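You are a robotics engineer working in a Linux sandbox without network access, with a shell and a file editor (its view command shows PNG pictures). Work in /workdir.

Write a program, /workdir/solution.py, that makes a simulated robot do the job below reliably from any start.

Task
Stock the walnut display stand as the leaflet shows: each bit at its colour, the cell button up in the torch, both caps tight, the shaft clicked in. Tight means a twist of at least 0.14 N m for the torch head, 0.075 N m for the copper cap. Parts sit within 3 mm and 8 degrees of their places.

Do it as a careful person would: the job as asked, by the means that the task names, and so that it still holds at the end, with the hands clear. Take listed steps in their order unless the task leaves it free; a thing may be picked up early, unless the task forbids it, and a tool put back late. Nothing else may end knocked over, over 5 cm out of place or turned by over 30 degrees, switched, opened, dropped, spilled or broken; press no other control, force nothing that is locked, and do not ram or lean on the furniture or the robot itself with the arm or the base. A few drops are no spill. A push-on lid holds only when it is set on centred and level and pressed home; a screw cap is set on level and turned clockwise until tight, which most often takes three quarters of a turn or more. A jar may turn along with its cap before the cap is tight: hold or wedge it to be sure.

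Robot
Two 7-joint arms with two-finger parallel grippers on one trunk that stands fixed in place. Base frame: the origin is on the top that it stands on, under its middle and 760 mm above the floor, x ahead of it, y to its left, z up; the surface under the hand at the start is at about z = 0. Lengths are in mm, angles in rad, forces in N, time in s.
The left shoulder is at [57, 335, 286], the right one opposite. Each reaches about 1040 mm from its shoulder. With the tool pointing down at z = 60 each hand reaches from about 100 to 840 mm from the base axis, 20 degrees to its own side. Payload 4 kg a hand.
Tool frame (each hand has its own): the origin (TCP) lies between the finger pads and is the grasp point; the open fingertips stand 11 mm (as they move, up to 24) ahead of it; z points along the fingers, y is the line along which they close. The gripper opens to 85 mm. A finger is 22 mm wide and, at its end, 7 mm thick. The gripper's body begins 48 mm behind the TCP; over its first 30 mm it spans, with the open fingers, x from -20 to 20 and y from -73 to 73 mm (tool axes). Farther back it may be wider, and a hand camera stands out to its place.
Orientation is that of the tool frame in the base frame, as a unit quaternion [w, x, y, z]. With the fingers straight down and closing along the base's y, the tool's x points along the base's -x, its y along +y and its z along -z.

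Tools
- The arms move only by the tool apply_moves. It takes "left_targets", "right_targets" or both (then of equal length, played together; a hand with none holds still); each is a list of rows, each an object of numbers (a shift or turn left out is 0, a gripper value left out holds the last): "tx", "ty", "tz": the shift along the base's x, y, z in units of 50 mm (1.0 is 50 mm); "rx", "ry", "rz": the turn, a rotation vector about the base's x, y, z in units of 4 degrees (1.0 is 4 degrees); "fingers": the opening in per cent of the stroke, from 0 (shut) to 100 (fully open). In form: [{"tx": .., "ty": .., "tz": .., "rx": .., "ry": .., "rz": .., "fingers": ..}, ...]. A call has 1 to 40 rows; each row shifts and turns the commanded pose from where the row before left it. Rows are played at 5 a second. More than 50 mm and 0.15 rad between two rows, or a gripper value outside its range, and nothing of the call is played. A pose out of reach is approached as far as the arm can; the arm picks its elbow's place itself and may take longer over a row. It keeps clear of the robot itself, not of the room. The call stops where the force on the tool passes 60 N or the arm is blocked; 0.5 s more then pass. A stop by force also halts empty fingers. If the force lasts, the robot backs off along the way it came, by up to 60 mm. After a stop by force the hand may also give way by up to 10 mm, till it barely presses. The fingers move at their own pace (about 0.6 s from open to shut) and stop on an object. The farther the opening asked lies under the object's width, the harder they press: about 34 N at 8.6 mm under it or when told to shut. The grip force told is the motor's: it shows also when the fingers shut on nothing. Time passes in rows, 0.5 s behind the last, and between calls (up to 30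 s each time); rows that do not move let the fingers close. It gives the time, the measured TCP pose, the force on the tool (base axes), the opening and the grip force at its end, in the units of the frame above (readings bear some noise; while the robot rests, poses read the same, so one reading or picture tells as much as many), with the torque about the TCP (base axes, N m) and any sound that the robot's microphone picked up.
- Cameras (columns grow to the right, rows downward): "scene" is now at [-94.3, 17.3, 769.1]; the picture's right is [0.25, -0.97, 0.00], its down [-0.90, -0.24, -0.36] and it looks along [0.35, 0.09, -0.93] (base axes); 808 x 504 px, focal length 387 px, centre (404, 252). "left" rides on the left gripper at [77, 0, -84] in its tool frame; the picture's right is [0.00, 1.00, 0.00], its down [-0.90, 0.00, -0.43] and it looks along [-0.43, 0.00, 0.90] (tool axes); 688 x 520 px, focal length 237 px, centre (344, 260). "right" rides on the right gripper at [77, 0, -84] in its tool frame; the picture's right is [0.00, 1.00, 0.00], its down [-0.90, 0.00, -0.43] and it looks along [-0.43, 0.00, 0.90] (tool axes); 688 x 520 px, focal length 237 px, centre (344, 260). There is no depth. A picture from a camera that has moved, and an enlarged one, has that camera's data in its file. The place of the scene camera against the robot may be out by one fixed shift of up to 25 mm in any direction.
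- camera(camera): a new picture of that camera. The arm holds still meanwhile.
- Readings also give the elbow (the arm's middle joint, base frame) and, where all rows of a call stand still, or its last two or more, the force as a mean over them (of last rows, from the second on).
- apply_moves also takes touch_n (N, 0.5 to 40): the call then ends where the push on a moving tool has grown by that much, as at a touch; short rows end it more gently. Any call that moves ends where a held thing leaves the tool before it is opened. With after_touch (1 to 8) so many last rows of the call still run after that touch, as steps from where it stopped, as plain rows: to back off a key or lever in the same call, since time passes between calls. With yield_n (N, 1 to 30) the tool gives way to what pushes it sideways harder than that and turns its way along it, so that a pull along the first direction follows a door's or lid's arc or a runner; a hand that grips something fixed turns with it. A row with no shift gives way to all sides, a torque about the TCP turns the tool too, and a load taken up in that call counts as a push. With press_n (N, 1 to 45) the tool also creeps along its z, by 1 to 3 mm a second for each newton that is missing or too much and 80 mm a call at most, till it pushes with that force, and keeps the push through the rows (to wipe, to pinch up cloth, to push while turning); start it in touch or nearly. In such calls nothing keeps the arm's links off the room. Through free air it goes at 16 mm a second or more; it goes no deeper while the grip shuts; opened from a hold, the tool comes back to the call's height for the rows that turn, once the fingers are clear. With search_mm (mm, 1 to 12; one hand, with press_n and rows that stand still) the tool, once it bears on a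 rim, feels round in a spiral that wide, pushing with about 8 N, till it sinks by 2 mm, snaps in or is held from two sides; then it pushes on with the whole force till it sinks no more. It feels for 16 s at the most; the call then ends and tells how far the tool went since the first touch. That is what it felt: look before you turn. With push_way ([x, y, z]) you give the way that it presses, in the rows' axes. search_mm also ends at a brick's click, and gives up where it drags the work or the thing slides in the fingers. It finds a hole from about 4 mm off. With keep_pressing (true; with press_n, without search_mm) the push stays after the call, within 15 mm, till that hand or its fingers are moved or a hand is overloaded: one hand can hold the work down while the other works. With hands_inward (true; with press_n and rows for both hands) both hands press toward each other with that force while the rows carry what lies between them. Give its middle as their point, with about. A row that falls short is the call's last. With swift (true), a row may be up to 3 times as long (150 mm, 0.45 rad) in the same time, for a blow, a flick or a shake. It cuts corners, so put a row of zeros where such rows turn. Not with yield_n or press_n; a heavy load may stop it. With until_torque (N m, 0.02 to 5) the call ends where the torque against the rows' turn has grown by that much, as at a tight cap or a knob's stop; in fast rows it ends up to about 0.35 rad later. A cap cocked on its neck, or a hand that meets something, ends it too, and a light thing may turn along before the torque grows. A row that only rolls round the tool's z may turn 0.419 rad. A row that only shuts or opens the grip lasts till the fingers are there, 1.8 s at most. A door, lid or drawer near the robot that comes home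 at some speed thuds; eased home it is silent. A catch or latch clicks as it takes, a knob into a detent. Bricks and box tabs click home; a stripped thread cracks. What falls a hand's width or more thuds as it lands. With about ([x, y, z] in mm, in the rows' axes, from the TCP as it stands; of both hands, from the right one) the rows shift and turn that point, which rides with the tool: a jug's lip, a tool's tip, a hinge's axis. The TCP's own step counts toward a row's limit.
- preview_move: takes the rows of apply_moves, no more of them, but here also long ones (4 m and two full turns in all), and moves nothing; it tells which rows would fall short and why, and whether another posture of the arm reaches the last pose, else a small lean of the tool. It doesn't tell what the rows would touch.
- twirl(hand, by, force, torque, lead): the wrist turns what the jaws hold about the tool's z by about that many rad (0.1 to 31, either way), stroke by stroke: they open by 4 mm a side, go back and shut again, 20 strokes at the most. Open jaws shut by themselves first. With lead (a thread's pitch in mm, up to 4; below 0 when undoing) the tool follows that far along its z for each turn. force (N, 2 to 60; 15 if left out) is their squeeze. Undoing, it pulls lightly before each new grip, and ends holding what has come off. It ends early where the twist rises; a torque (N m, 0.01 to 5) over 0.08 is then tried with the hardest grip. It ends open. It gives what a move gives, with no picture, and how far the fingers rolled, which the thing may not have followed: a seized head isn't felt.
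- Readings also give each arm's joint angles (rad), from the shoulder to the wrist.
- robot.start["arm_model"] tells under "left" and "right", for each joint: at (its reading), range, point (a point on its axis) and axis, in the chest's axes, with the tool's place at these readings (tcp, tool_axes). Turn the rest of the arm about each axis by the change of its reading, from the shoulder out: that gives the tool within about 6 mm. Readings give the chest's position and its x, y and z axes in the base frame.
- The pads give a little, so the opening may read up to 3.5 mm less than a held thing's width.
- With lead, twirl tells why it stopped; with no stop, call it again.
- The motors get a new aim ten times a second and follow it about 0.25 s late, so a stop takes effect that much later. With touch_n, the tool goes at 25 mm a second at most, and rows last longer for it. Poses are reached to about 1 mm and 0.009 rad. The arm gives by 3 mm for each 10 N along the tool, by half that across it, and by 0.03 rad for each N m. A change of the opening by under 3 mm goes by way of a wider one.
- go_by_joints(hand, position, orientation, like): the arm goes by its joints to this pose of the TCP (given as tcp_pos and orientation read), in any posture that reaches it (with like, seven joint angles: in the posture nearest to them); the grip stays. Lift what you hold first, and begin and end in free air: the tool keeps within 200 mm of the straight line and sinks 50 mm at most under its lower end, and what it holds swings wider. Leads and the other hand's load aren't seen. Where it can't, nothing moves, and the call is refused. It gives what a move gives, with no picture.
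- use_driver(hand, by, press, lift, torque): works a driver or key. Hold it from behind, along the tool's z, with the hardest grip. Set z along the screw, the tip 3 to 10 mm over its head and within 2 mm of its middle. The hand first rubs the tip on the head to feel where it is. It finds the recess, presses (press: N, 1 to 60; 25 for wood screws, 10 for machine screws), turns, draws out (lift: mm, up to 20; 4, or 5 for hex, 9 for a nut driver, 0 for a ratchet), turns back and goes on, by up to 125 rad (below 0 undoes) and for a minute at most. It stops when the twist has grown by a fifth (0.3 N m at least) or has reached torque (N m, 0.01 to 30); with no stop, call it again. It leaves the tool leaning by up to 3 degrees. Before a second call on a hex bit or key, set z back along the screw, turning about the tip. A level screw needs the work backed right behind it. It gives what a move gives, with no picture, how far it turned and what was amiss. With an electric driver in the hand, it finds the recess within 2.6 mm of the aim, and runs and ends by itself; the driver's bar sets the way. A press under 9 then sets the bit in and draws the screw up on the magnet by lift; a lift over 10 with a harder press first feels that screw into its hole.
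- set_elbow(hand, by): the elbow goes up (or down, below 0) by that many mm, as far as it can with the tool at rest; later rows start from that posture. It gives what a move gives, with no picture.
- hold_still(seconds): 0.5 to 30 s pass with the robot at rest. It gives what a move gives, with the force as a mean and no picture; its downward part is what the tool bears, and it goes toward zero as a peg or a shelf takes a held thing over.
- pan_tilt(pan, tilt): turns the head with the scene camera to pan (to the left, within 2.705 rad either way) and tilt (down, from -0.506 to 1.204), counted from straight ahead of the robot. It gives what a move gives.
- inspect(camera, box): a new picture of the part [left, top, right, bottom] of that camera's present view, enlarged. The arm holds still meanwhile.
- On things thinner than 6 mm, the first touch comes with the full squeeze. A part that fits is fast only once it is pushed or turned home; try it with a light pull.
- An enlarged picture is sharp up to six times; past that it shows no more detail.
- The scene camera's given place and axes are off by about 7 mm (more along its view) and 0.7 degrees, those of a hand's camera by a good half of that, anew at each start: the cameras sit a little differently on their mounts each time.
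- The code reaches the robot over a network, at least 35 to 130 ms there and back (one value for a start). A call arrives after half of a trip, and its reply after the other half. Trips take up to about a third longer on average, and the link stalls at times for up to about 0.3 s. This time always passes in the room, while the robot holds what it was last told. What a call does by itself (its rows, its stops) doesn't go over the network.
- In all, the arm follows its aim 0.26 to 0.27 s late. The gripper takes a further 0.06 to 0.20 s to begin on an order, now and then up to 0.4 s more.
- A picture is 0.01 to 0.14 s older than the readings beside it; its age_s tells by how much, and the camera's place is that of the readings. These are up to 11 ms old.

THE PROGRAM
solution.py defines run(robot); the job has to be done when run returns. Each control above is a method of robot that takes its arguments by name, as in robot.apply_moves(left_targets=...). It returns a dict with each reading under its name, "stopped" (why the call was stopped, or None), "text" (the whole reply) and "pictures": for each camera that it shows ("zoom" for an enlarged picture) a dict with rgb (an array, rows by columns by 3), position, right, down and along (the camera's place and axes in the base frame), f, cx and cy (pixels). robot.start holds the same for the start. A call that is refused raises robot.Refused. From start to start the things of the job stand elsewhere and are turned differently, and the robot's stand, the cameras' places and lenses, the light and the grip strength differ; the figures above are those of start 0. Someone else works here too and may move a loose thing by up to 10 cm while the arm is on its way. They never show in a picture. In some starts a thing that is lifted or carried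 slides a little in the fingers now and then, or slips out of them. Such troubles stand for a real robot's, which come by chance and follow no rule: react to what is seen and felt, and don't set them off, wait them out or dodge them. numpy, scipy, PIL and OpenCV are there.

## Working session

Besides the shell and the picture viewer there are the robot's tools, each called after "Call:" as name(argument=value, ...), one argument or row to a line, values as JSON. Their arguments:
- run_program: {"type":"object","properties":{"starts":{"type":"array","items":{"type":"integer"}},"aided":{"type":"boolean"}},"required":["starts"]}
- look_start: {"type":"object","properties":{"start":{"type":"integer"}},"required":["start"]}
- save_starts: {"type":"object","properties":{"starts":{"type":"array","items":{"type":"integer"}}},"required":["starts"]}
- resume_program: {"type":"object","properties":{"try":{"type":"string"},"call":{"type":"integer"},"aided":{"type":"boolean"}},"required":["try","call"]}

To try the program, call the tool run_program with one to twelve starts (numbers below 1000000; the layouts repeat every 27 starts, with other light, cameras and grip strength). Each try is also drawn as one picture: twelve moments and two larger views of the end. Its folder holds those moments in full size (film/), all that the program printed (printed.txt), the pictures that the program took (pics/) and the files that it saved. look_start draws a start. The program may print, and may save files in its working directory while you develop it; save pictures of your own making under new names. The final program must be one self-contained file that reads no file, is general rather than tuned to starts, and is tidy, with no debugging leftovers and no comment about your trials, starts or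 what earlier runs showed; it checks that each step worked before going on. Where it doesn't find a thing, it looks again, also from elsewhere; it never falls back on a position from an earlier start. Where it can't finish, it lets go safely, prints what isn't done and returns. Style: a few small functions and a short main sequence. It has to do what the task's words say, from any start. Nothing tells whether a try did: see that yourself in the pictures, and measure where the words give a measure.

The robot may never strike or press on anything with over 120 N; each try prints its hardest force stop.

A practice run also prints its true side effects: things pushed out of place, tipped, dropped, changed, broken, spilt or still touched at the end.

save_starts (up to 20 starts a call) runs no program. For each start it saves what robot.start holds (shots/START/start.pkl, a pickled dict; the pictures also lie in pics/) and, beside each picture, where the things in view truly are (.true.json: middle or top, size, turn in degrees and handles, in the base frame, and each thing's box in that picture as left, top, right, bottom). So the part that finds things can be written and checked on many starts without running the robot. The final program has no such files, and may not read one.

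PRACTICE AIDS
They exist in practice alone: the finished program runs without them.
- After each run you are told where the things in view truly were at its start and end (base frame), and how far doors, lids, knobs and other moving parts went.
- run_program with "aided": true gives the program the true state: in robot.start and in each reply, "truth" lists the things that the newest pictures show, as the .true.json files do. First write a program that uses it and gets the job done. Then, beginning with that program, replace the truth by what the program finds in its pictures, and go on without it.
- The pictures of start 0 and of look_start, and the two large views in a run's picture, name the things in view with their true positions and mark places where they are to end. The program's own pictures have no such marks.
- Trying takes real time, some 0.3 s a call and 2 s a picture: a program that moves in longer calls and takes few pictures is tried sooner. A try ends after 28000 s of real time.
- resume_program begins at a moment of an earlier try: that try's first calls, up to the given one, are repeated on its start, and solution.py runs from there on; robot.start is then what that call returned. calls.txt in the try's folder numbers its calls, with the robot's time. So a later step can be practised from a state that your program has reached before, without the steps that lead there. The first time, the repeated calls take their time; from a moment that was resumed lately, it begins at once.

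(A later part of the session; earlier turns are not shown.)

```bash
cd /workdir/dev; cat src/a_model.py
```

```text
"""Stocks the walnut display stand in the order that its leaflet shows.

Lengths are in mm. A pose is a 4 x 4 matrix, in the base frame unless said otherwise.
Things are found by fitting models of their edges to the hand cameras' pictures.
"""
import functools
import itertools
from dataclasses import dataclass, field

import cv2
import numpy as np
from scipy.fft import fft2, ifft2
from scipy.ndimage import gaussian_filter, grey_dilation, grey_opening
from scipy.optimize import least_squares, linear_sum_assignment
from scipy.spatial import ConvexHull
from scipy.spatial.transform import Rotation

DEG = np.pi / 180
GAP = 9                 # the fingers open this much wider than a part
inv = np.linalg.inv
norm = np.linalg.norm


class Mishap(Exception):
    """A step did not work out."""


# ---------------------------------------------------------------- geometry

def rigid(shift=(0, 0, 0), turn=(0, 0, 0)):
    """The pose with this origin and this rotation vector."""
    matrix = np.eye(4)
    matrix[:3, :3] = cv2.Rodrigues(np.array(turn, float))[0]
    matrix[:3, 3] = shift
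    return matrix


def pose(x=0, y=0, z=0, yaw=0, pitch=0):
    """The pose at x, y, z, turned about z and then about its own y by so many degrees."""
    return rigid((x, y, z), (0, 0, yaw * DEG)) @ rigid(turn=(0, pitch * DEG, 0))


def turn_of(matrix):
    return Rotation.from_matrix(matrix[:3, :3]).as_rotvec()


def apply(matrix, points):
    return np.asarray(points, float) @ matrix[:3, :3].T + matrix[:3, 3]


def raised(matrix, by):
    return pose(z=by) @ matrix


def blend(start, end, share):
    """The pose that lies a share of the way from one pose to another."""
    between = rigid(turn=share * turn_of(end @ inv(start))) @ start
    between[:3, 3] = start[:3, 3] + share * (end - start)[:3, 3]
    return between


def unit(vectors):
    return vectors / np.maximum(norm(vectors, axis=-1, keepdims=True), 1e-9)


def ring(radius, corners=24):
    angles = np.arange(corners) * 2 * np.pi / corners
    return radius * np.c_[np.cos(angles), np.sin(angles)]


def hexagon(flats):
    return ring(flats / np.sqrt(3), 6)


def oblong(length, width):
    return np.array([[1, -1], [1, 1], [-1, 1], [-1, -1]]) * [length / 2, width / 2]


def level(outline, z, x=0, y=0):
    return np.c_[outline + [x, y], np.full(len(outline), z)]


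def prism(outline, low, high, top=None):
    """Corners of the convex solid from an outline up to the same or another one."""
    return np.vstack([level(outline, low), level(outline if top is None else top, high)])


# ---------------------------------------------------------------- the things of the job

@dataclass(eq=False)
class Thing:
    """A rigid body; it rides on its parent, or on the table if it has none."""
    name: str
    solids: list = field(default_factory=list)   # convex pieces
    lines: list = field(default_factory=list)    # closed lines on its upper side, or under its foot
    holes: list = field(default_factory=list)    # the same, and darker inside than outside
    parent: object = None
    local: np.ndarray = None                     # pose on the parent; None while unknown

    @property
    def pose(self):
        return self.local if self.parent is None else self.parent.pose @ self.local

    def put(self, parent, where):
        self.parent, self.local = parent, where if parent is None else inv(parent.pose) @ where


@dataclass(eq=False)
class Part(Thing):
    """A thing to be stocked. Its axis is z, and its foot is at its origin."""
    tray: Thing = None
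    nest: tuple = ()          # its place in the tray
    holder: Thing = None
    seat: tuple = ()          # its place on the holder
    depth: float = 0          # how far it is put into the holder
    drop: float = 0           # how much farther it slides in when let go
    faces: int = 24           # ways round in which it can be gripped
    turns: int = 24           # ways round in which it may sit
    holds: tuple = ()         # heights over its origin where the fingertips may end, best first
    offsets: tuple = (0,)     # places along its x where it may be gripped
    colour: tuple = None      # of its first solid: hue and leeway in degrees, least saturation
    force: float = 10         # with which it is pressed home
    torque: float = 0         # with which it is screwed tight

    @property
    def corners(self):
        return np.vstack(self.solids)

    @property
    def size(self):
        return np.ptp(self.corners, axis=0)

    @property
    def centre(self):
        return np.array([0, 0, self.corners[:, 2].max() / 2])

    @property
    def middle(self):
        return apply(self.pose, self.centre)

    def upset(self, up):
        """By how many quarter turns it is tipped over when a direction of its own is up."""
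        return round(abs(up[2] - pose(*self.seat)[2, 2]))


@dataclass(eq=False)
class Lens(Thing):
    """A hand's camera, with its true pose in the tool frame.

    The pose that comes with a picture is steady but biased; the tool's reading is true but noisy.
    """
    gains: np.ndarray = 1.0                      # what makes white look white
    biases: list = field(default_factory=list)
    unbias: np.ndarray = None

    def compare(self, reported, tool):
        eye = tool @ LENS
        self.biases.append([*(reported - eye)[:3, 3], *turn_of(reported @ inv(eye))])
        self.unbias = rigid(*-np.mean(self.biases, axis=0).reshape(2, 3))

    def tool_at(self, reported):
        eye = self.unbias @ reported
        eye[:3, 3] = reported[:3, 3] + self.unbias[:3, 3]
        return eye @ inv(LENS)


def board(name, length, width, height, holes):
    lines = [level(oblong(length, width), height)]
    return Thing(name, [prism(oblong(length, width), 0, height)], lines,
                 [level(outline, height - 0.4, x, y) for outline, x, y in holes])


def make_leaflet():
    """A sheet that leans back from its foot; steps stand in for its bulk."""
    steps = [prism(oblong(450, 230 - y) + [0, 115 + y / 2], 0, 1.8 * (y + 19))
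             for y in range(0, 152, 19)]
    sheet = apply(rigid(turn=(61 * DEG, 0, 0)), level(oblong(420, 297), 0, 0, 148.5))
    return Thing("leaflet", steps, holes=[sheet[::-1]])


BIT_NESTS = [(x, y) for y in (-22, 16) for x in (-42, 0, 42)]
RAIL_HOLES = [(21 * k - 52.5, 2.5) for k in range(6)]


def make_boards():
    stand = board("stand", 260, 116, 32, [
        (hexagon(25.6), -102, 28), (hexagon(22.6), -50, 28), (hexagon(18.6), 0, 28),
        (ring(6.15), 48, 28), (oblong(17.6, 7.5), 100, 28), (oblong(131.8, 21.8), -54, -27),
        (ring(23), 48, -27), (oblong(34.4, 5.7), 103, -27)])
    beige = board("beige tray", 144, 168, 19, [
        (hexagon(25.4), -50, 56), (ring(9.8), -10, 58), (ring(6.2), 22, 42),
        (oblong(17.4, 7.4), 50, 62), (hexagon(18.3), 46, -4)])
    grey = board("grey tray", 144, 168, 19, [
        (hexagon(22.4), -32, 60), (ring(4.5), 30, 60),
        *[(ring(4.5), x, y) for x, y in BIT_NESTS]])
    return stand, beige, grey


def make_parts(stand, beige, grey):
    """The parts, in the leaflet's order."""
    barrel = Part("torch barrel", [prism(hexagon(24), 0, 63), prism(ring(11.4), 63, 71)],
                  holes=[level(ring(10), 71)],
                  tray=beige, nest=(-50, 56, 5), holder=stand, seat=(-102, 28, 10), depth=22,
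                  faces=6, turns=6, holds=(33, 42), colour=(82, 26, 0.28))
    handle = Part("driver handle", [prism(hexagon(21), 0, 56), prism(ring(9.5), 56, 62, ring(7)),
                                    prism(ring(7), 62, 77)],
                  holes=[level(ring(3.9), 77)],
                  tray=grey, nest=(-32, 60, 5), holder=stand, seat=(-50, 28, 10), depth=22,
                  faces=6, turns=6, holds=(29, 25, 36), colour=(25, 15, 0.42))
    capsule = Part("copper capsule", [prism(hexagon(17), 0, 44), prism(ring(6.3), 44, 51)],
                   holes=[level(ring(4.8), 51)],
                   tray=beige, nest=(46, -4, 5), holder=stand, seat=(0, 28, 10), depth=22,
                   faces=6, turns=6, holds=(25, 29), colour=(20, 15, 0.4))
    cell = Part("cell", [prism(ring(9), 0, 49), prism(ring(9), 49, 57), prism(ring(9), 57, 63.5)],
                [level(ring(5.5), 63.6)],
                tray=beige, nest=(-10, 58, 5), holder=barrel, seat=(0, 0, 5.5), depth=45, drop=20.5,
                holds=(47,), colour=(272, 30, 0.2))
    cap = Part("copper cap", [prism(ring(10), 0, 14), prism(ring(10), 14, 18, ring(7.2))],
               holes=[level(ring(6.8), 0)[::-1]],
               tray=beige, nest=(2, -4, 19), holder=capsule, seat=(0, 0, 48.3), depth=2.7,
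               holds=(3,), colour=(18, 15, 0.35), torque=0.12)
    head = Part("torch head", [prism(ring(15), 0, 30)], [level(ring(12), 30)], [level(ring(12), 0)[::-1]],
                tray=beige, nest=(-46, 0, 19), holder=barrel, seat=(0, 0, 68.4), depth=2.6,
                holds=(7, 13), torque=0.21)
    shaft = Part("extension shaft", [prism(ring(6), 36, 62), prism(hexagon(6.35), 0.6, 36)],
                 tray=grey, nest=(30, 60, 5), holder=handle, seat=(0, 0, 63.5), depth=13.5,
                 turns=6, holds=(38, 44), force=22)
    pen = Part("pen", [prism(ring(5.5), 2, 111), prism(ring(3), 111, 119)],
               tray=beige, nest=(22, 42, 5), holder=stand, seat=(48, 28, 10), depth=22,
               holds=(66, 80), colour=(182, 25, 0.25))
    bar = Part("pry bar", [prism(oblong(16, 6), 2, 80), prism(oblong(16, 6), 80, 100, oblong(16, 1))],
               tray=beige, nest=(50, 62, 5), holder=stand, seat=(100, 28, 10), depth=22,
               faces=2, turns=1, holds=(46, 60))
    rail = Part("bit rail", [prism(oblong(130, 20), 0, 16)],
                [level(ring(3), 16, x, -6) for x, _ in RAIL_HOLES],
                [level(ring(4.2), 16, x, y) for x, y in RAIL_HOLES],
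                tray=grey, nest=(0, -63, 19), holder=stand, seat=(-54, -27, 26), depth=6,
                faces=2, turns=1, holds=(10,), offsets=(0, -21, 30, 40, 48))
    bit = [prism(hexagon(6.35), 20.5, 35), prism(hexagon(6.35), 0.7, 20.5), prism(ring(3), 35, 50, ring(2))]
    bits = [Part(f"{name} bit", bit, tray=grey, nest=(*nest, 5), holder=rail, seat=(*hole, 3), depth=13,
                 faces=6, holds=(19, 25))
            for name, nest, hole in zip(("red", "orange", "yellow", "green", "blue", "white"),
                                        BIT_NESTS, RAIL_HOLES)]
    compass = Part("compass", [prism(ring(22), 0.7, 17)], [level(ring(18.3), 17)],
                   tray=beige, nest=(-34, -56, 19), holder=stand, seat=(48, -27, 26), depth=6,
                   turns=1, holds=(10,))
    token = Part("token", [prism(ring(17.5), 0, 4)],
                 tray=beige, nest=(37, -60, 23, 90, 90), holder=stand, seat=(103, -29, 40, 90, 90), depth=10,
                 holds=(6, 9), colour=(42, 15, 0.42))
    return [barrel, handle, capsule, cell, cap, head, shaft, pen, bar, rail, *bits, compass, token]


# ---------------------------------------------------------------- the robot's body

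DOWN = np.diag([-1.0, 1, -1, 1])
LENS = pose(77, 0, -84, pitch=-25.6) @ pose(yaw=90)
JOINT_LIMITS = np.array([3.05, 2.2, 3.05, 2.53, 3.05, 2.04, 3.05])
SHOULDER, UPPER_ARM, FOREARM, WRIST = np.array([57, 335, 286]), 420.8, 314.3, 309.5
TRUNK = [prism(oblong(110, 90) + [-60, 0], 0, 900),
         prism(ring(52) + [57, 333], 0, 340), prism(ring(52) + [57, -333], 0, 340)]


def fingertip(opening):
    """How far the fingers reach beyond the TCP."""
    return 24.5 - 13.5 * (max(opening, 0) / 85) ** 2.6


@functools.lru_cache(None)
def hand_solids(opening):
    """The hand as eight-cornered pieces in the tool frame, each with its grain."""
    def slab(x0, x1, y0, y1, z):
        return np.array([[[x, y, z] for y in (y0, y1)] for x in (x0, x1)], float)

    tip, pad, knuckle = fingertip(opening), opening / 2, 61.5 + min(opening, 60) / 9
    finger = [slab(-11, 11, pad, pad + 7.2, tip), slab(-11, 11, pad, pad + 7.2, tip - 6),
              slab(-11, 11, pad, pad + 13, tip - 7), slab(-11, 11, pad, pad + 13, tip - 38),
              slab(-14, 14, pad + 3, pad + 30, tip - 46), slab(-14, 14, 15, knuckle, -62),
              slab(-14, 14, 15, knuckle, -88)]
    pieces = [(np.array(finger[k:k + 2]) * [1, side, 1], 4 if k < 3 else 7)
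              for k in range(len(finger) - 1) for side in (1, -1)]
    for *outline, front, back, grain in [
            (-20, 20, -42, 42, -48, -100, 8), (-38, 38, -38, 38, -100, -170, 9),
            (-54, -30, -16, 16, -82, -120, 8), (40, 102, -14, 14, -82, -116, 8),
            (35, 80, -46, 46, -140, -170, 14), (-48, 48, -48, 48, -170, -360, 24)]:
        pieces.append((np.array([slab(*outline, front), slab(*outline, back)]), grain))
    return pieces


@functools.lru_cache(None)
def hand_points(opening):
    """Points all over the hand's surface, in the tool frame."""
    points = []
    for corners, grain in hand_solids(opening):
        counts = [2 + int(norm(np.diff(corners, axis=k), axis=-1).max() / grain) for k in range(3)]
        shares = [np.linspace([1, 0], [0, 1], count) for count in counts]
        inside = np.zeros(counts, bool)
        inside[1:-1, 1:-1, 1:-1] = True
        points.append(np.einsum("ai,bj,ck,ijkx->abcx", *shares, corners)[~inside])
    return np.vstack(points)


def elbow_for(sign, tool, swivel=0.35):
    """Where the elbow of the left (sign 1) or right arm usually is: up and a little outward."""
    shoulder = SHOULDER * [1, sign, 1]
    reach = apply(tool, [0, 0, -WRIST]) - shoulder
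    along = unit(reach)
    ahead = (UPPER_ARM ** 2 - FOREARM ** 2 + reach @ reach) / (2 * norm(reach))
    up = unit([0, 0, 1] - along[2] * along)
    outward = np.cos(swivel) * up + sign * np.sin(swivel) * np.cross(up, along)
    return shoulder + ahead * along + np.sqrt(max(UPPER_ARM ** 2 - ahead ** 2, 0)) * outward


def posture(sign, tool):
    """The arm's usual joint angles for a pose of the tool."""
    shoulder, elbow, wrist = SHOULDER * [1, sign, 1], elbow_for(sign, tool), apply(tool, [0, 0, -WRIST])
    frame, angles = np.eye(3), []
    for link in (elbow - shoulder, wrist - elbow, tool[:3, 2]):
        x, y, z = frame.T @ link
        angles += [np.arctan2(y, x), np.arctan2(np.hypot(x, y), z)]
        frame = frame @ pose(yaw=angles[-2] / DEG, pitch=angles[-1] / DEG)[:3, :3]
    x, y, _ = frame.T @ tool[:3, 0]
    return np.array([*angles, np.arctan2(-y, -x)]) * [-sign, 1, sign, 1, sign, 1, sign]


def slack(sign, tool):
    """How many rad the arm is from a joint's limit or from a stretched elbow or wrist."""
    angles = posture(sign, tool)
    return min((JOINT_LIMITS - np.abs(angles)).min(), angles[3] - 0.3, angles[5] - 0.2)


# ---------------------------------------------------------------- what is in the way

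CELL = 5    # of the map of the table
GROUND = np.stack(np.meshgrid(np.arange(-100, 700, CELL), np.arange(-700, 700, CELL), 0, indexing="ij"), -1)[:, :, 0]


def map_value(chart, points):
    cells = np.round((points - GROUND[0, 0])[:, :2] / CELL).astype(int)
    return chart[tuple(np.clip(cells, 0, np.array(chart.shape) - 1).T)]


def footprints(solids):
    """Each solid as an upright block: centre, heading, half sizes, corner radius and top."""
    blocks = []
    for solid in solids:
        outline = cv2.convexHull(solid[:, :2].astype(np.float32))
        centre, size, heading = cv2.minAreaRect(outline)
        radius = min(size) / 2 if cv2.contourArea(outline) < 0.85 * np.prod(size) else 0
        blocks.append([*centre, heading * DEG, *(np.array(size) / 2 - radius), radius, solid[:, 2].max()])
    return np.reshape(blocks, (-1, 7))


def distances(points, block):
    """How far points are beside a block and above it."""
    x, y, heading, half_x, half_y, radius, top = block
    dx, dy, dz = (points - [x, y, top]).T
    u = np.abs(dx * np.cos(heading) + dy * np.sin(heading)) - half_x
    v = np.abs(dy * np.cos(heading) - dx * np.sin(heading)) - half_y
    return np.maximum(np.hypot(np.maximum(u, 0), np.maximum(v, 0)) - radius, 0), np.maximum(dz, 0)


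class Obstacles:
    """Known solids, and a map of how high the unknown things on the table may be."""

    def __init__(self, solids, clutter):
        self.blocks, self.body, self.clutter = footprints(solids), footprints(TRUNK), clutter

    def crowding(self, tool, opening, horizon=8):
        """0 if the hand has room in a pose, more as it gets tight, and infinite if it would touch."""
        points = apply(raised(tool, 0.7), hand_points(round(opening)))
        blocks, low, high = np.vstack([self.blocks, self.body]), points.min(0), points.max(0)
        extents = np.hypot(blocks[:, 3:4], blocks[:, 4:5]) + blocks[:, 5:6] + horizon
        near = np.all((low[:2] - extents < blocks[:, :2]) & (blocks[:, :2] < high[:2] + extents), axis=1)
        gaps = [low[2]]
        for block in blocks[near & (blocks[:, -1] + horizon > low[2])]:
            gaps.append(np.hypot(*distances(points[points[:, 2] < block[-1] + horizon], block)).min())
        if min(gaps) < 1.2:
            return np.inf
        buried = np.count_nonzero(map_value(self.clutter, points) > points[:, 2])
        return np.sum(np.maximum(horizon - np.array(gaps), 0) ** 2) / 16 + np.sqrt(buried) / 2

    def headroom(self, points):
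        """How far points must rise to be well above everything."""
        rises = [np.max(map_value(grey_dilation(self.clutter, 7), points) + 20 - points[:, 2])]
        for block in self.blocks:
            low = points[points[:, 2] < block[-1] + 15]
            rises.append(block[-1] + 15 - low[distances(low, block)[0] < 20, 2].min(initial=np.inf))
        return max(rises)

    def room(self):
        """A map of the distance to the nearest thing."""
        taken = self.clutter > 0
        for block in [*self.blocks, *self.body]:
            taken |= distances(GROUND.reshape(-1, 3), block)[0].reshape(taken.shape) == 0
        return CELL * cv2.distanceTransform((~taken).astype(np.uint8), cv2.DIST_L2, 3)
```

```bash
cd /workdir/dev; cat src/b_vision.py
```

```text
# ---------------------------------------------------------------- vision

def reported_pose(picture):
    axes = np.c_[picture["right"], picture["down"], picture["along"]]
    return rigid(picture["position"], Rotation.from_matrix(axes).as_rotvec())


class View:
    """A picture of a hand's camera."""

    def __init__(self, picture, lens, opening):
        self.focal, self.centre = picture["f"], np.array([picture["cx"], picture["cy"]]) - 0.5
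        self.reported, self.lens, self.opening = reported_pose(picture), lens, round(opening)
        self.rgb = cv2.GaussianBlur(np.asarray(picture["rgb"], np.float32), (0, 0), 0.8)
        self.size = np.array(self.rgb.shape[1::-1])

    @property
    def tool(self):
        return self.lens.tool_at(self.reported)

    @property
    def eye(self):
        return self.tool @ self.lens.pose

    def project(self, points):
        seen = apply(inv(self.eye), points)
        return self.centre + self.focal * seen[..., :2] / np.maximum(seen[..., 2:], 10)

    def spots(self, z):
        """The points at height z that the pixels show."""
        slopes = (np.indices(self.size).T - self.centre) / self.focal
        rays = np.insert(slopes, 2, 1, axis=2) @ self.eye[:3, :3].T
        return self.eye[:3, 3] + rays * (z - self.eye[2, 3]) / rays[..., 2:]

    def sample(self, image, pixels):
        flat = pixels.reshape(len(pixels), -1, 2).astype(np.float32)
        values = cv2.remap(image, flat, None, cv2.INTER_LINEAR, borderMode=cv2.BORDER_REPLICATE)
        return values.reshape(pixels.shape[:-1] + image.shape[2:])

    def mask(self, solids, grow=0):
        """The pixels that convex solids cover."""
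        mask = np.zeros(self.rgb.shape[:2], np.uint8)
        for solid in solids:
            hull = cv2.convexHull(np.round(self.project(solid) * 4).astype(np.int32))
            cv2.fillConvexPoly(mask, hull, 1, shift=2)
        widen = cv2.dilate if grow > 0 else cv2.erode
        return widen(mask, np.ones((2 * abs(grow) + 1,) * 2, np.uint8)) > 0

    def covers(self, mask, pixels):
        """Which pixels lie under the mask or outside the picture."""
        inside = np.clip(pixels, 4, self.size - 5)
        column, row = np.round(inside).astype(int).T
        return mask[row, column] | np.any(inside != pixels, axis=1)

    def fingers(self):
        return [apply(self.tool, corners.reshape(-1, 3)) for corners, _ in hand_solids(self.opening)[:10]]


def solids_of(things):
    return [apply(thing.pose, solid) for thing in things for solid in thing.solids]


def sides_of(loops):
    """The straight pieces of closed lines, as pairs of ends."""
    return np.vstack([np.empty((0, 2, 3)), *(np.stack([loop, np.roll(loop, -1, 0)], 1) for loop in loops)])


def dotted(sides, step):
    """Points along straight pieces, and the pieces' directions."""
    spans = sides[:, 1] - sides[:, 0]
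    ends = np.cumsum(norm(spans, axis=1))
    marks = np.arange(step / 2, ends.max(initial=0), step)
    side = np.searchsorted(ends, marks)
    directions = unit(spans[side])
    return sides[side, 1] - (ends[side] - marks)[:, None] * directions, directions


def prism_edges(solid, eye):
    """The edges of a prism that face an eye; of a round one's sides, only the two outermost."""
    low, high = np.split(solid, 2)
    axis = high.mean(0) - low.mean(0)
    front = np.sum(np.cross(np.roll(low, -1, 0) - low, high - low) * (eye - low), axis=1) > 0
    upright = front | np.roll(front, 1) if len(low) <= 6 else front != np.roll(front, 1)
    return np.vstack([sides_of([low])[front | (axis @ (eye - low[0]) < 0)],
                      sides_of([high])[front | (axis @ (eye - high[0]) > 0)], np.stack([low, high], 1)[upright]])


def faces_eye(loop, eye):
    return eye[2] > loop[:, 2].max() if loop[:, 2].any() else eye[2] < 0


def behind(view, board, points):
    """Which points the face of the stand, a tray or the leaflet hides."""
    face = apply(board.pose, (board.lines + board.holes)[0])
    normal = np.cross(face[1] - face[0], face[2] - face[1])
    beyond = ((points - face[0]) @ normal) * ((view.eye[:3, 3] - face[0]) @ normal) < 0
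    return beyond & view.covers(view.mask([face]), view.project(points)) if beyond.any() else beyond


def visible_edges(view, thing, others):
    """Points on the thing's edges that the view shows: own place, direction, and whether a hole's."""
    where, eye, is_part = thing.pose, view.eye[:3, 3], isinstance(thing, Part)
    own_eye, step = apply(inv(where), eye), 1.2 if is_part else 2.5
    groups = [(*dotted(sides_of([loop for loop in loops if faces_eye(loop, own_eye)]), step), is_hole)
              for loops, is_hole in ((thing.lines, False), (thing.holes, True))]
    solids = sorted(thing.solids, key=lambda solid: abs(solid[:, 2].mean() - own_eye[2])) if is_part else []
    for k, solid in enumerate(solids):
        points, directions = dotted(prism_edges(solid, own_eye), step)
        front = view.mask([apply(where, nearer) for nearer in solids[:k]], -1)
        shown = ~view.covers(front, view.project(apply(where, points)))
        groups.append((points[shown], directions[shown], False))
    points, directions = (np.vstack([group[k] for group in groups]) for k in (0, 1))
    is_hole = np.repeat([group[2] for group in groups], [len(group[0]) for group in groups])
    placed = apply(where, points)
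    nearer = [other for other in others if other is not thing and isinstance(other, Part) and (
        not is_part or other.parent is thing or other is not thing.parent
        and norm(other.middle - eye) < norm(thing.middle - eye))]
    hidden = view.covers(view.mask(view.fingers() + solids_of(nearer), 4), view.project(placed))
    for other in others if is_part else ():
        if not isinstance(other, Part):
            hidden |= behind(view, other, placed)
        elif other is thing.parent:
            hidden |= placed[:, 2] < apply(other.pose, other.corners)[:, 2].max()
    return points[~hidden], directions[~hidden], is_hole[~hidden]


def edge_strength(inner, outer, brightness, is_hole):
    """How marked the steps between pairs of colours are; at a hole's rim, only steps out of the dark."""
    step = (outer - inner) / np.sqrt(brightness + 15)
    grey = step.mean(2, keepdims=True)
    return np.where(is_hole[:, None], np.sqrt(3) * grey[..., 0], norm(grey + 2 * (step - grey), axis=2))


def bearings(view, thing, points, directions):
    """For points on edges: the picture's directions along and across, and its pixels per mm."""
    placed = apply(thing.pose, points)
    along = unit(view.project(apply(thing.pose, points + directions)) - view.project(placed))
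    return along, np.c_[-along[:, 1], along[:, 0]], view.focal / apply(inv(view.eye), placed)[:, 2]


class Match:
    """The edges in a picture that lie within reach of a thing's own."""

    def __init__(self, view, thing, others, reach):
        self.view, self.thing = view, thing
        points, directions, is_hole = visible_edges(view, thing, others)
        self.count, self.points, self.clarity = len(points), points[:0], np.zeros(0)
        if self.count < 8:
            return
        pixels = view.project(apply(thing.pose, points))
        along, outward, scale = bearings(view, thing, points, directions)
        steps = np.arange(-int(2 * reach * np.median(scale)) - 3, int(2 * reach * np.median(scale)) + 4) / 2
        strip = sum(view.sample(view.rgb, (pixels + k * along)[:, None] + steps[:, None] * outward[:, None])
                    for k in (-2, -1, 0, 1, 2)) / 5
        slope = edge_strength(strip[:, :-2], strip[:, 2:], strip.mean((1, 2), keepdims=True), is_hole)
        steps = steps[1:-1]
        peak = (slope * np.exp(-0.5 * (steps / scale[:, None] / reach) ** 2))[:, 1:-1].argmax(1) + 1
        before, top, after = (slope[np.arange(len(peak)), peak + k] for k in (-1, 0, 1))
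        offset = steps[peak] + np.clip(0.25 * (before - after) / np.minimum(before - 2 * top + after, -1e-6), -0.5, 0.5)
        found = (top >= before) & (top >= after) & (top > 0.15)
        self.points, self.outward, self.scale = points[found], outward[found], scale[found]
        self.pixels = (pixels + offset[:, None] * outward)[found]
        self.clarity = top[found] / (top[found] + 0.6)

    def errors(self):
        """How far the model's edges are from the picture's."""
        if not len(self.points):
            return np.zeros(0)
        pixels = self.view.project(apply(self.thing.pose, self.points))
        return np.sum((pixels - self.pixels) * self.outward, axis=1) / self.scale


def adjust(pairs, unknowns, others, reaches, matches=None):
    """Moves things till their edges fall on those in the pictures.

    pairs are (view, thing); unknowns are (thing, axes to move in, spread along and about each).
    Matches that are given serve for the first round.
    """
    starts = [thing.pose for thing, _, _ in unknowns]
    spreads = np.concatenate([spread for _, _, spread in unknowns]).astype(float)
    free, moves = spreads > 0, np.zeros(len(spreads))

    def move(values):
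        moves[free] = values
        for (thing, axes, _), start, by in zip(unknowns, starts, moves.reshape(-1, 6)):
            thing.put(thing.parent, axes @ rigid(by[:3], by[3:] * DEG) @ inv(axes) @ start)

    def errors(values):
        move(values)
        off = np.concatenate([match.errors() * match.clarity for match in matches]) / (0.2 * reach)
        return np.r_[np.sign(off) * np.sqrt(np.log1p(off ** 2)), values / spreads[free]]

    for reach in reaches:
        matches = matches or [Match(view, thing, others, reach) for view, thing in pairs]
        move(least_squares(errors, moves[free], max_nfev=8).x)
        matches = None


def tally(views, things, others):
    """How many points on the things' visible edges the pictures bear out, and how many there are."""
    total = count = 0
    for view, thing in itertools.product(views, things):
        match = Match(view, thing, others, 1.5)
        if len(match.points):
            total += np.sum(match.clarity / (1 + (match.errors() * match.scale / (1 + 0.3 * match.scale)) ** 4))
        count += match.count
    return total, count


def support(views, things, others):
    """The share of the things' visible edges that the pictures bear out, from 0 to 1."""
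    total, count = tally(views, things, others)
    return total / (count + 10)


def hunt(views, thing, others, shifts, yaws=(0,)):
    """Gives a thing that one of the shifts and turns at which the pictures show most of its edges."""
    start, centre = thing.pose, rigid(apply(thing.pose, thing.solids[0].mean(0)))
    grain, fits = np.sort(norm(shifts - shifts[0], axis=1))[1], []
    for yaw in yaws:
        thing.put(thing.parent, centre @ pose(yaw=yaw) @ inv(centre) @ start)
        votes, count = -norm(shifts, axis=1) / 100, 10
        for view in views:
            points, directions, is_hole = visible_edges(view, thing, others)
            if len(points):
                _, outward, scale = bearings(view, thing, points, directions)
                pixels = view.project(apply(thing.pose, points)[:, None] + shifts)
                across = (outward * np.maximum(0.6 * grain * scale, 1)[:, None])[:, None]
                inner, outer = view.sample(view.rgb, pixels - across), view.sample(view.rgb, pixels + across)
                strength = np.maximum(edge_strength(inner, outer, outer.mean(2, keepdims=True), is_hole), 0)
                votes, count = votes + np.sum(strength / (strength + 2), axis=0), count + len(points)
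        fits.append((votes.max() / count, rigid(shifts[votes.argmax()]) @ thing.pose))
    thing.put(thing.parent, max(fits, key=lambda fit: fit[0])[1])


def slide(views, thing, others, reaches, spread=20, riders=()):
    """Fits a thing that may have shifted and turned a little on the level; gives its support."""
    centre = apply(thing.pose, thing.solids[0].mean(0))
    turning = spread * 50 / np.ptp(solids_of([thing])[0][:, :2], axis=0).max()
    adjust(list(itertools.product(views, [thing, *riders])),
           [(thing, rigid(centre), (spread, spread, 0, 0, 0, turning))], others, reaches)
    return support(views, [thing, *riders], others)


def refit(views, part, others, reach):
    """Fits a part that is within reach of where it is thought to be; gives its support."""
    yaws = (0,) if part.parent else range(-9, 10, 3)
    hunt(views, part, others, level(np.mgrid[-9:10, -9:10].reshape(2, -1).T * reach / 9, 0), yaws)
    return slide(views, part, others, (1.2, 0.8), 2 if part.parent is None else 0.7)


def fit_load(view, part, others, slip):
    """Fits a held part that may have slid by as much as slip, or swung, between the pads."""
    before, across = part.local, view.tool[:3, 1]
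    along = unit([0, 0, 1] - across[2] * across)
    axes = rigid(view.tool[:3, 3])
    axes[:3, :3] = np.c_[np.cross(across, along), across, along]

    def fit(spread):
        adjust([(view, part)], [(part, axes, (0.4, 0.2, spread, 0.2, 0.4, 0))], others, (1.2, 0.8))
        return support([view], [part], others)

    score = fit(0.2)
    steady, part.local = blend(before, part.local, 0.6), before
    if slip:
        hunt([view], part, others, np.outer(np.linspace(-slip, slip, 41), along))
    if not slip or fit(1) < score + 0.1:
        part.local = steady
    return support([view], [part], others)


def edge_map(views, points):
    """How edges run on a level grid of points, as complex numbers of twice their angle."""
    total, seen = 0, 0
    for view in views:
        pixels = view.project(points)
        flat = view.sample(np.sqrt(cv2.GaussianBlur(view.rgb, (0, 0), 1.2) + 15), pixels)
        runs = np.sum((np.gradient(flat, axis=0) + 1j * np.gradient(flat, axis=1)) ** 2, axis=2)
        shown = ~view.covers(view.mask(view.fingers(), 4), pixels.reshape(-1, 2)).reshape(runs.shape)
        total, seen = total + shown * runs / (np.abs(runs) + 0.15), seen + shown
    return gaussian_filter(total / np.maximum(seen, 1), 0.9).astype(np.complex64)


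def board_guesses(views, thing, yaws, count=5, cell=3):
    """The poses at which a flat thing's lowest edges agree best with those in the pictures."""
    points, directions = dotted(sides_of(thing.lines + thing.holes), cell / 2)
    z = points[:, 2].min()
    points, directions = points[points[:, 2] < z + 1], directions[points[:, 2] < z + 1]
    shape = (256, 256 if len(views) == 1 else 384)
    cells = (np.moveaxis(np.indices(shape), 0, -1) - np.array(shape) / 2) * cell
    grid = np.dstack([cells + np.mean([view.eye[:2, 3] for view in views], 0), np.full(shape, z)])
    spectrum = fft2(edge_map(views, grid))
    scores = []
    for yaw in yaws:
        rows, columns = np.round(apply(pose(yaw=yaw), points)[:, :2] / cell).astype(int).T
        kernel = np.zeros(shape, np.complex64)
        np.add.at(kernel, (rows, columns), -(np.exp(1j * yaw * DEG) * (directions @ [1, 1j, 0])) ** 2)
        scores.append(ifft2(spectrum * fft2(kernel).conj()).real)
    scores, guesses = np.array(scores), []
    for _ in range(count):
        k, row, column = np.unravel_index(scores.argmax(), scores.shape)
        guesses.append(pose(*grid[row, column, :2], yaw=yaws[k]))
        alike = np.abs((np.array(yaws) - yaws[k] + 180) % 360 - 180) < 20
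        scores[alike, max(row - 8, 0):row + 9, max(column - 8, 0):column + 9] = -np.inf
    return guesses


def find_board(views, thing, riders=(), taken=(), yaws=range(0, 360, 3)):
    """Finds the stand, a tray or the leaflet away from the things taken; gives its support."""
    whole = len(dotted(sides_of(thing.lines + thing.holes), 2.5)[0])
    fits = [(0, thing.local)]
    for guess in board_guesses(views, thing, yaws):
        if any(norm((guess - other.pose)[:3, 3]) < 100 for other in taken):
            continue
        thing.put(None, guess)
        score = slide(views, thing, riders, (7, 4, 2), riders=riders)
        shown = sum(len(visible_edges(view, thing, [])[0]) for view in views) / whole
        fits.append((score * min(shown / 0.7, 1), thing.pose))
    score, thing.local = max(fits, key=lambda fit: fit[0])
    return score


def colours(view):
    """Hue in degrees, saturation and value of each pixel; dark pixels count as pale."""
    return cv2.cvtColor((view.rgb * view.lens.gains + 30).astype(np.float32) / 255, cv2.COLOR_RGB2HSV)


def likeness(view, colour):
    """How much each pixel is of a colour, from 0 to 1."""
    hue, leeway, least = colour
    hues, saturations, _ = cv2.split(colours(view))
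    off = (hues - hue + 180) % 360 - 180
    return np.exp(-(off / leeway) ** 4) * np.clip((saturations - least) / 0.12 + 0.5, 0, 1)


def novelty(view, earlier=None, gone=()):
    """How much each pixel differs from an earlier picture, from 0 to 1.

    Without one, and where it shows solids that are gone, a pixel is compared with those round it.
    """
    before = cv2.medianBlur(view.rgb.astype(np.uint8), 81).astype(np.float32)
    if earlier:
        kept = ~view.mask(gone, 4)
        before[kept] = earlier.sample(earlier.rgb, earlier.project(view.spots(15)))[kept]
    now, before = np.sqrt(view.rgb + 15), np.sqrt(before + 15)
    step = now - np.clip(now, cv2.erode(before, None), cv2.dilate(before, None))
    grey = step.mean(2, keepdims=True)
    size = norm(grey + 2 * (step - grey), axis=2)
    return size ** 2 / (size ** 2 + 1)


def cue(view, marks, ignored):
    """A view with two layers: where a part may be, and where this can be told at all."""
    valid = np.pad(~view.mask(view.fingers() + ignored, 2)[1:-1, 1:-1], 1)
    return view, np.dstack([marks * valid, valid]).astype(np.float32)


@functools.lru_cache(None)
def body_and_halo(part):
    """80 points inside a part and 120 a little outside it, counted from its centre."""
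    points = np.random.default_rng(0).uniform(part.corners.min(0) - 6, part.corners.max(0) + 6, (9000, 3))
    outside = np.min([(np.insert(points, 3, 1, axis=1) @ ConvexHull(solid).equations.T).max(1)
                      for solid in part.solids], axis=0)
    return np.vstack([points[outside < 0][:80], points[outside > 2.5][:120]]) - part.centre


def contrast(cues, part, turns, middles):
    """For many poses of a part: how much more the cues mark its body than what is round it."""
    points = middles[:, None] + body_and_halo(part) @ turns.transpose(0, 2, 1)
    total = sum(view.sample(layers, view.project(points)) for view, layers in cues)
    body, halo = total[:, :80].mean(1).T, total[:, 80:].mean(1).T
    return (body[0] - body[1] * halo[0] / (halo[1] + 0.01)) / (body[1] + 1)


def marked_spots(cues, part):
    """Points over the table at which the cues meet in a patch of about the part's width, best first."""
    points = np.stack(np.meshgrid(range(20, 660, 4), range(-620, 620, 4), range(3, 60, 8), indexing="ij"), -1)
    total, blur = 0, np.median(part.size) / 4
    for view, layers in cues:
        sharp, broad = (cv2.GaussianBlur(layers, (0, 0), sigma) for sigma in (blur, 3 * blur + 3))
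        sharp[..., 0] -= sharp[..., 1] * broad[..., 0] / (broad[..., 1] + 0.01)
        total = total + view.sample(sharp, view.project(points))
    merit = total[..., 0] / (total[..., 1] + 1)
    while merit.max() > 0.05:
        spot = points[np.unravel_index(merit.argmax(), merit.shape)]
        merit[norm(points - spot, axis=3) < 15 + part.size.max() / 2] = 0
        yield spot


def outline_fits(cues, part, spot):
    """Poses near a spot in which the part covers what the cues mark, with their scores.

    Ten swarms, on the foot, on the head and lying in eight directions, each breed their best poses.
    """
    random = np.random.default_rng(0)
    rests = np.repeat([(0, 0), (0, 180), *((yaw, 90) for yaw in range(0, 360, 45))], 64, axis=0)
    turns = Rotation.from_euler("ZYZ", np.c_[rests, random.uniform(0, 360, 640)], degrees=True)
    middles = np.tile(spot, (640, 1))
    for spread in np.geomspace(1, 0.04, 16):
        turns = Rotation.from_rotvec(random.normal(0, spread / 5, (640, 3))) * turns
        middles = middles + turns.apply(random.normal(0, spread * (3 + part.size / 6), (640, 3)))
        lowest = (middles[:, 2:] + turns.as_matrix()[:, 2] @ (part.corners - part.centre).T).min(1)
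        middles[:, 2] += np.clip(lowest, 0, 45) - lowest
        scores = contrast(cues, part, turns.as_matrix(), middles)
        best = np.argsort(-scores.reshape(10, 64))[:, :8] + 64 * np.arange(10)[:, None]
        turns, middles = turns[np.repeat(best, 8)], middles[np.repeat(best, 8)]
    return [(score, rigid(middle, turn) @ rigid(-part.centre))
            for score, middle, turn in zip(scores[best[:, 0]], middles[::64], turns[::64].as_rotvec())]


def sightings(cues, part):
    """Up to three places where the part may be, each as a list of its likely poses there."""
    places = [sorted(outline_fits(cues, part, spot), key=lambda fit: -fit[0])
              for spot in itertools.islice(marked_spots(cues, part), 6)]
    places.sort(key=lambda fits: -fits[0][0])
    return [[guess for score, guess in fits if score > 0.75 * fits[0][0]]
            for fits in places[:3] if fits[0][0] > max(0.5 * places[0][0][0], 0.08)]


def fit_freely(views, part, others, guesses):
    """Gives the part that pose near the guesses which explains most edges; gives its support."""
    def fit(guess, reaches):
        part.put(None, guess)
        axes = part.pose @ rigid(part.centre)
        adjust([(view, part) for view in views], [(part, axes, (4, 4, 4, 8, 8, 8))], others, reaches)
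        total, count = tally(views, [part], others)
        return total - 0.3 * count, part.pose

    rolls = {24: (0,), 6: (0, 20, 40), 2: (0, 90, 180, 270)}[part.faces]
    fits = sorted((fit(guess @ pose(yaw=roll), (3, 1.5)) for guess in guesses for roll in rolls),
                  key=lambda fit: -fit[0])
    part.local = max((fit(guess, (1.5, 1, 0.7)) for _, guess in fits[:3]), key=lambda fit: fit[0])[1]
    return support(views, [part], others)


def bare(view, things):
    """The pixels that show known things, or the plain table that they stand on."""
    root = np.sqrt(view.rgb + 15)
    root = cv2.GaussianBlur(root, (0, 0), 1) - cv2.GaussianBlur(root, (0, 0), 6)
    steep = norm(np.dstack(np.gradient(root, axis=(0, 1))), axis=2) > 0.13
    known = view.mask(solids_of(things), 4)
    _, patches = cv2.connectedComponents(known | 1 - cv2.dilate(steep.astype(np.uint8), None), connectivity=4)
    return np.isin(patches, patches[known])


def map_clutter(views, things, screen):
    """How high unknown things may be: space is free where the views see through it to bare table."""
    heights = np.arange(3, 130, 6)
    points = (GROUND[:, :, None] + np.outer(heights, [0, 0, 1])).reshape(-1, 3)
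    free = seen = 0
    for view in views:
        pixels = view.project(points)
        shown = ~view.covers(view.mask(view.fingers() + screen, 4), pixels)
        free, seen = free + (shown & view.covers(bare(view, things), pixels)), seen + shown
    taken = (free <= seen / 4).reshape(*GROUND.shape[:2], -1)
    return grey_opening(6 * np.cumprod(taken, axis=2).sum(2), 2)


def side_colour(view, part):
    """The colour of the side of a part's first solid that faces the camera, as a point in a plane."""
    centre = apply(part.pose, part.solids[0].mean(0))
    toward = unit((view.eye[:3, 3] - centre) * [1, 1, 0])
    return spot_colour(view, centre + toward * part.size[1] / 2 + np.outer(np.arange(-6, 3), [0, 0, 1]))


def spot_colour(view, points):
    hue, saturation, _ = view.sample(colours(view), view.project(points)).T
    tint = np.minimum(saturation / 0.3, 1) * np.exp(1j * hue * DEG)
    return np.median(tint.real) + 1j * np.median(tint.imag)
```

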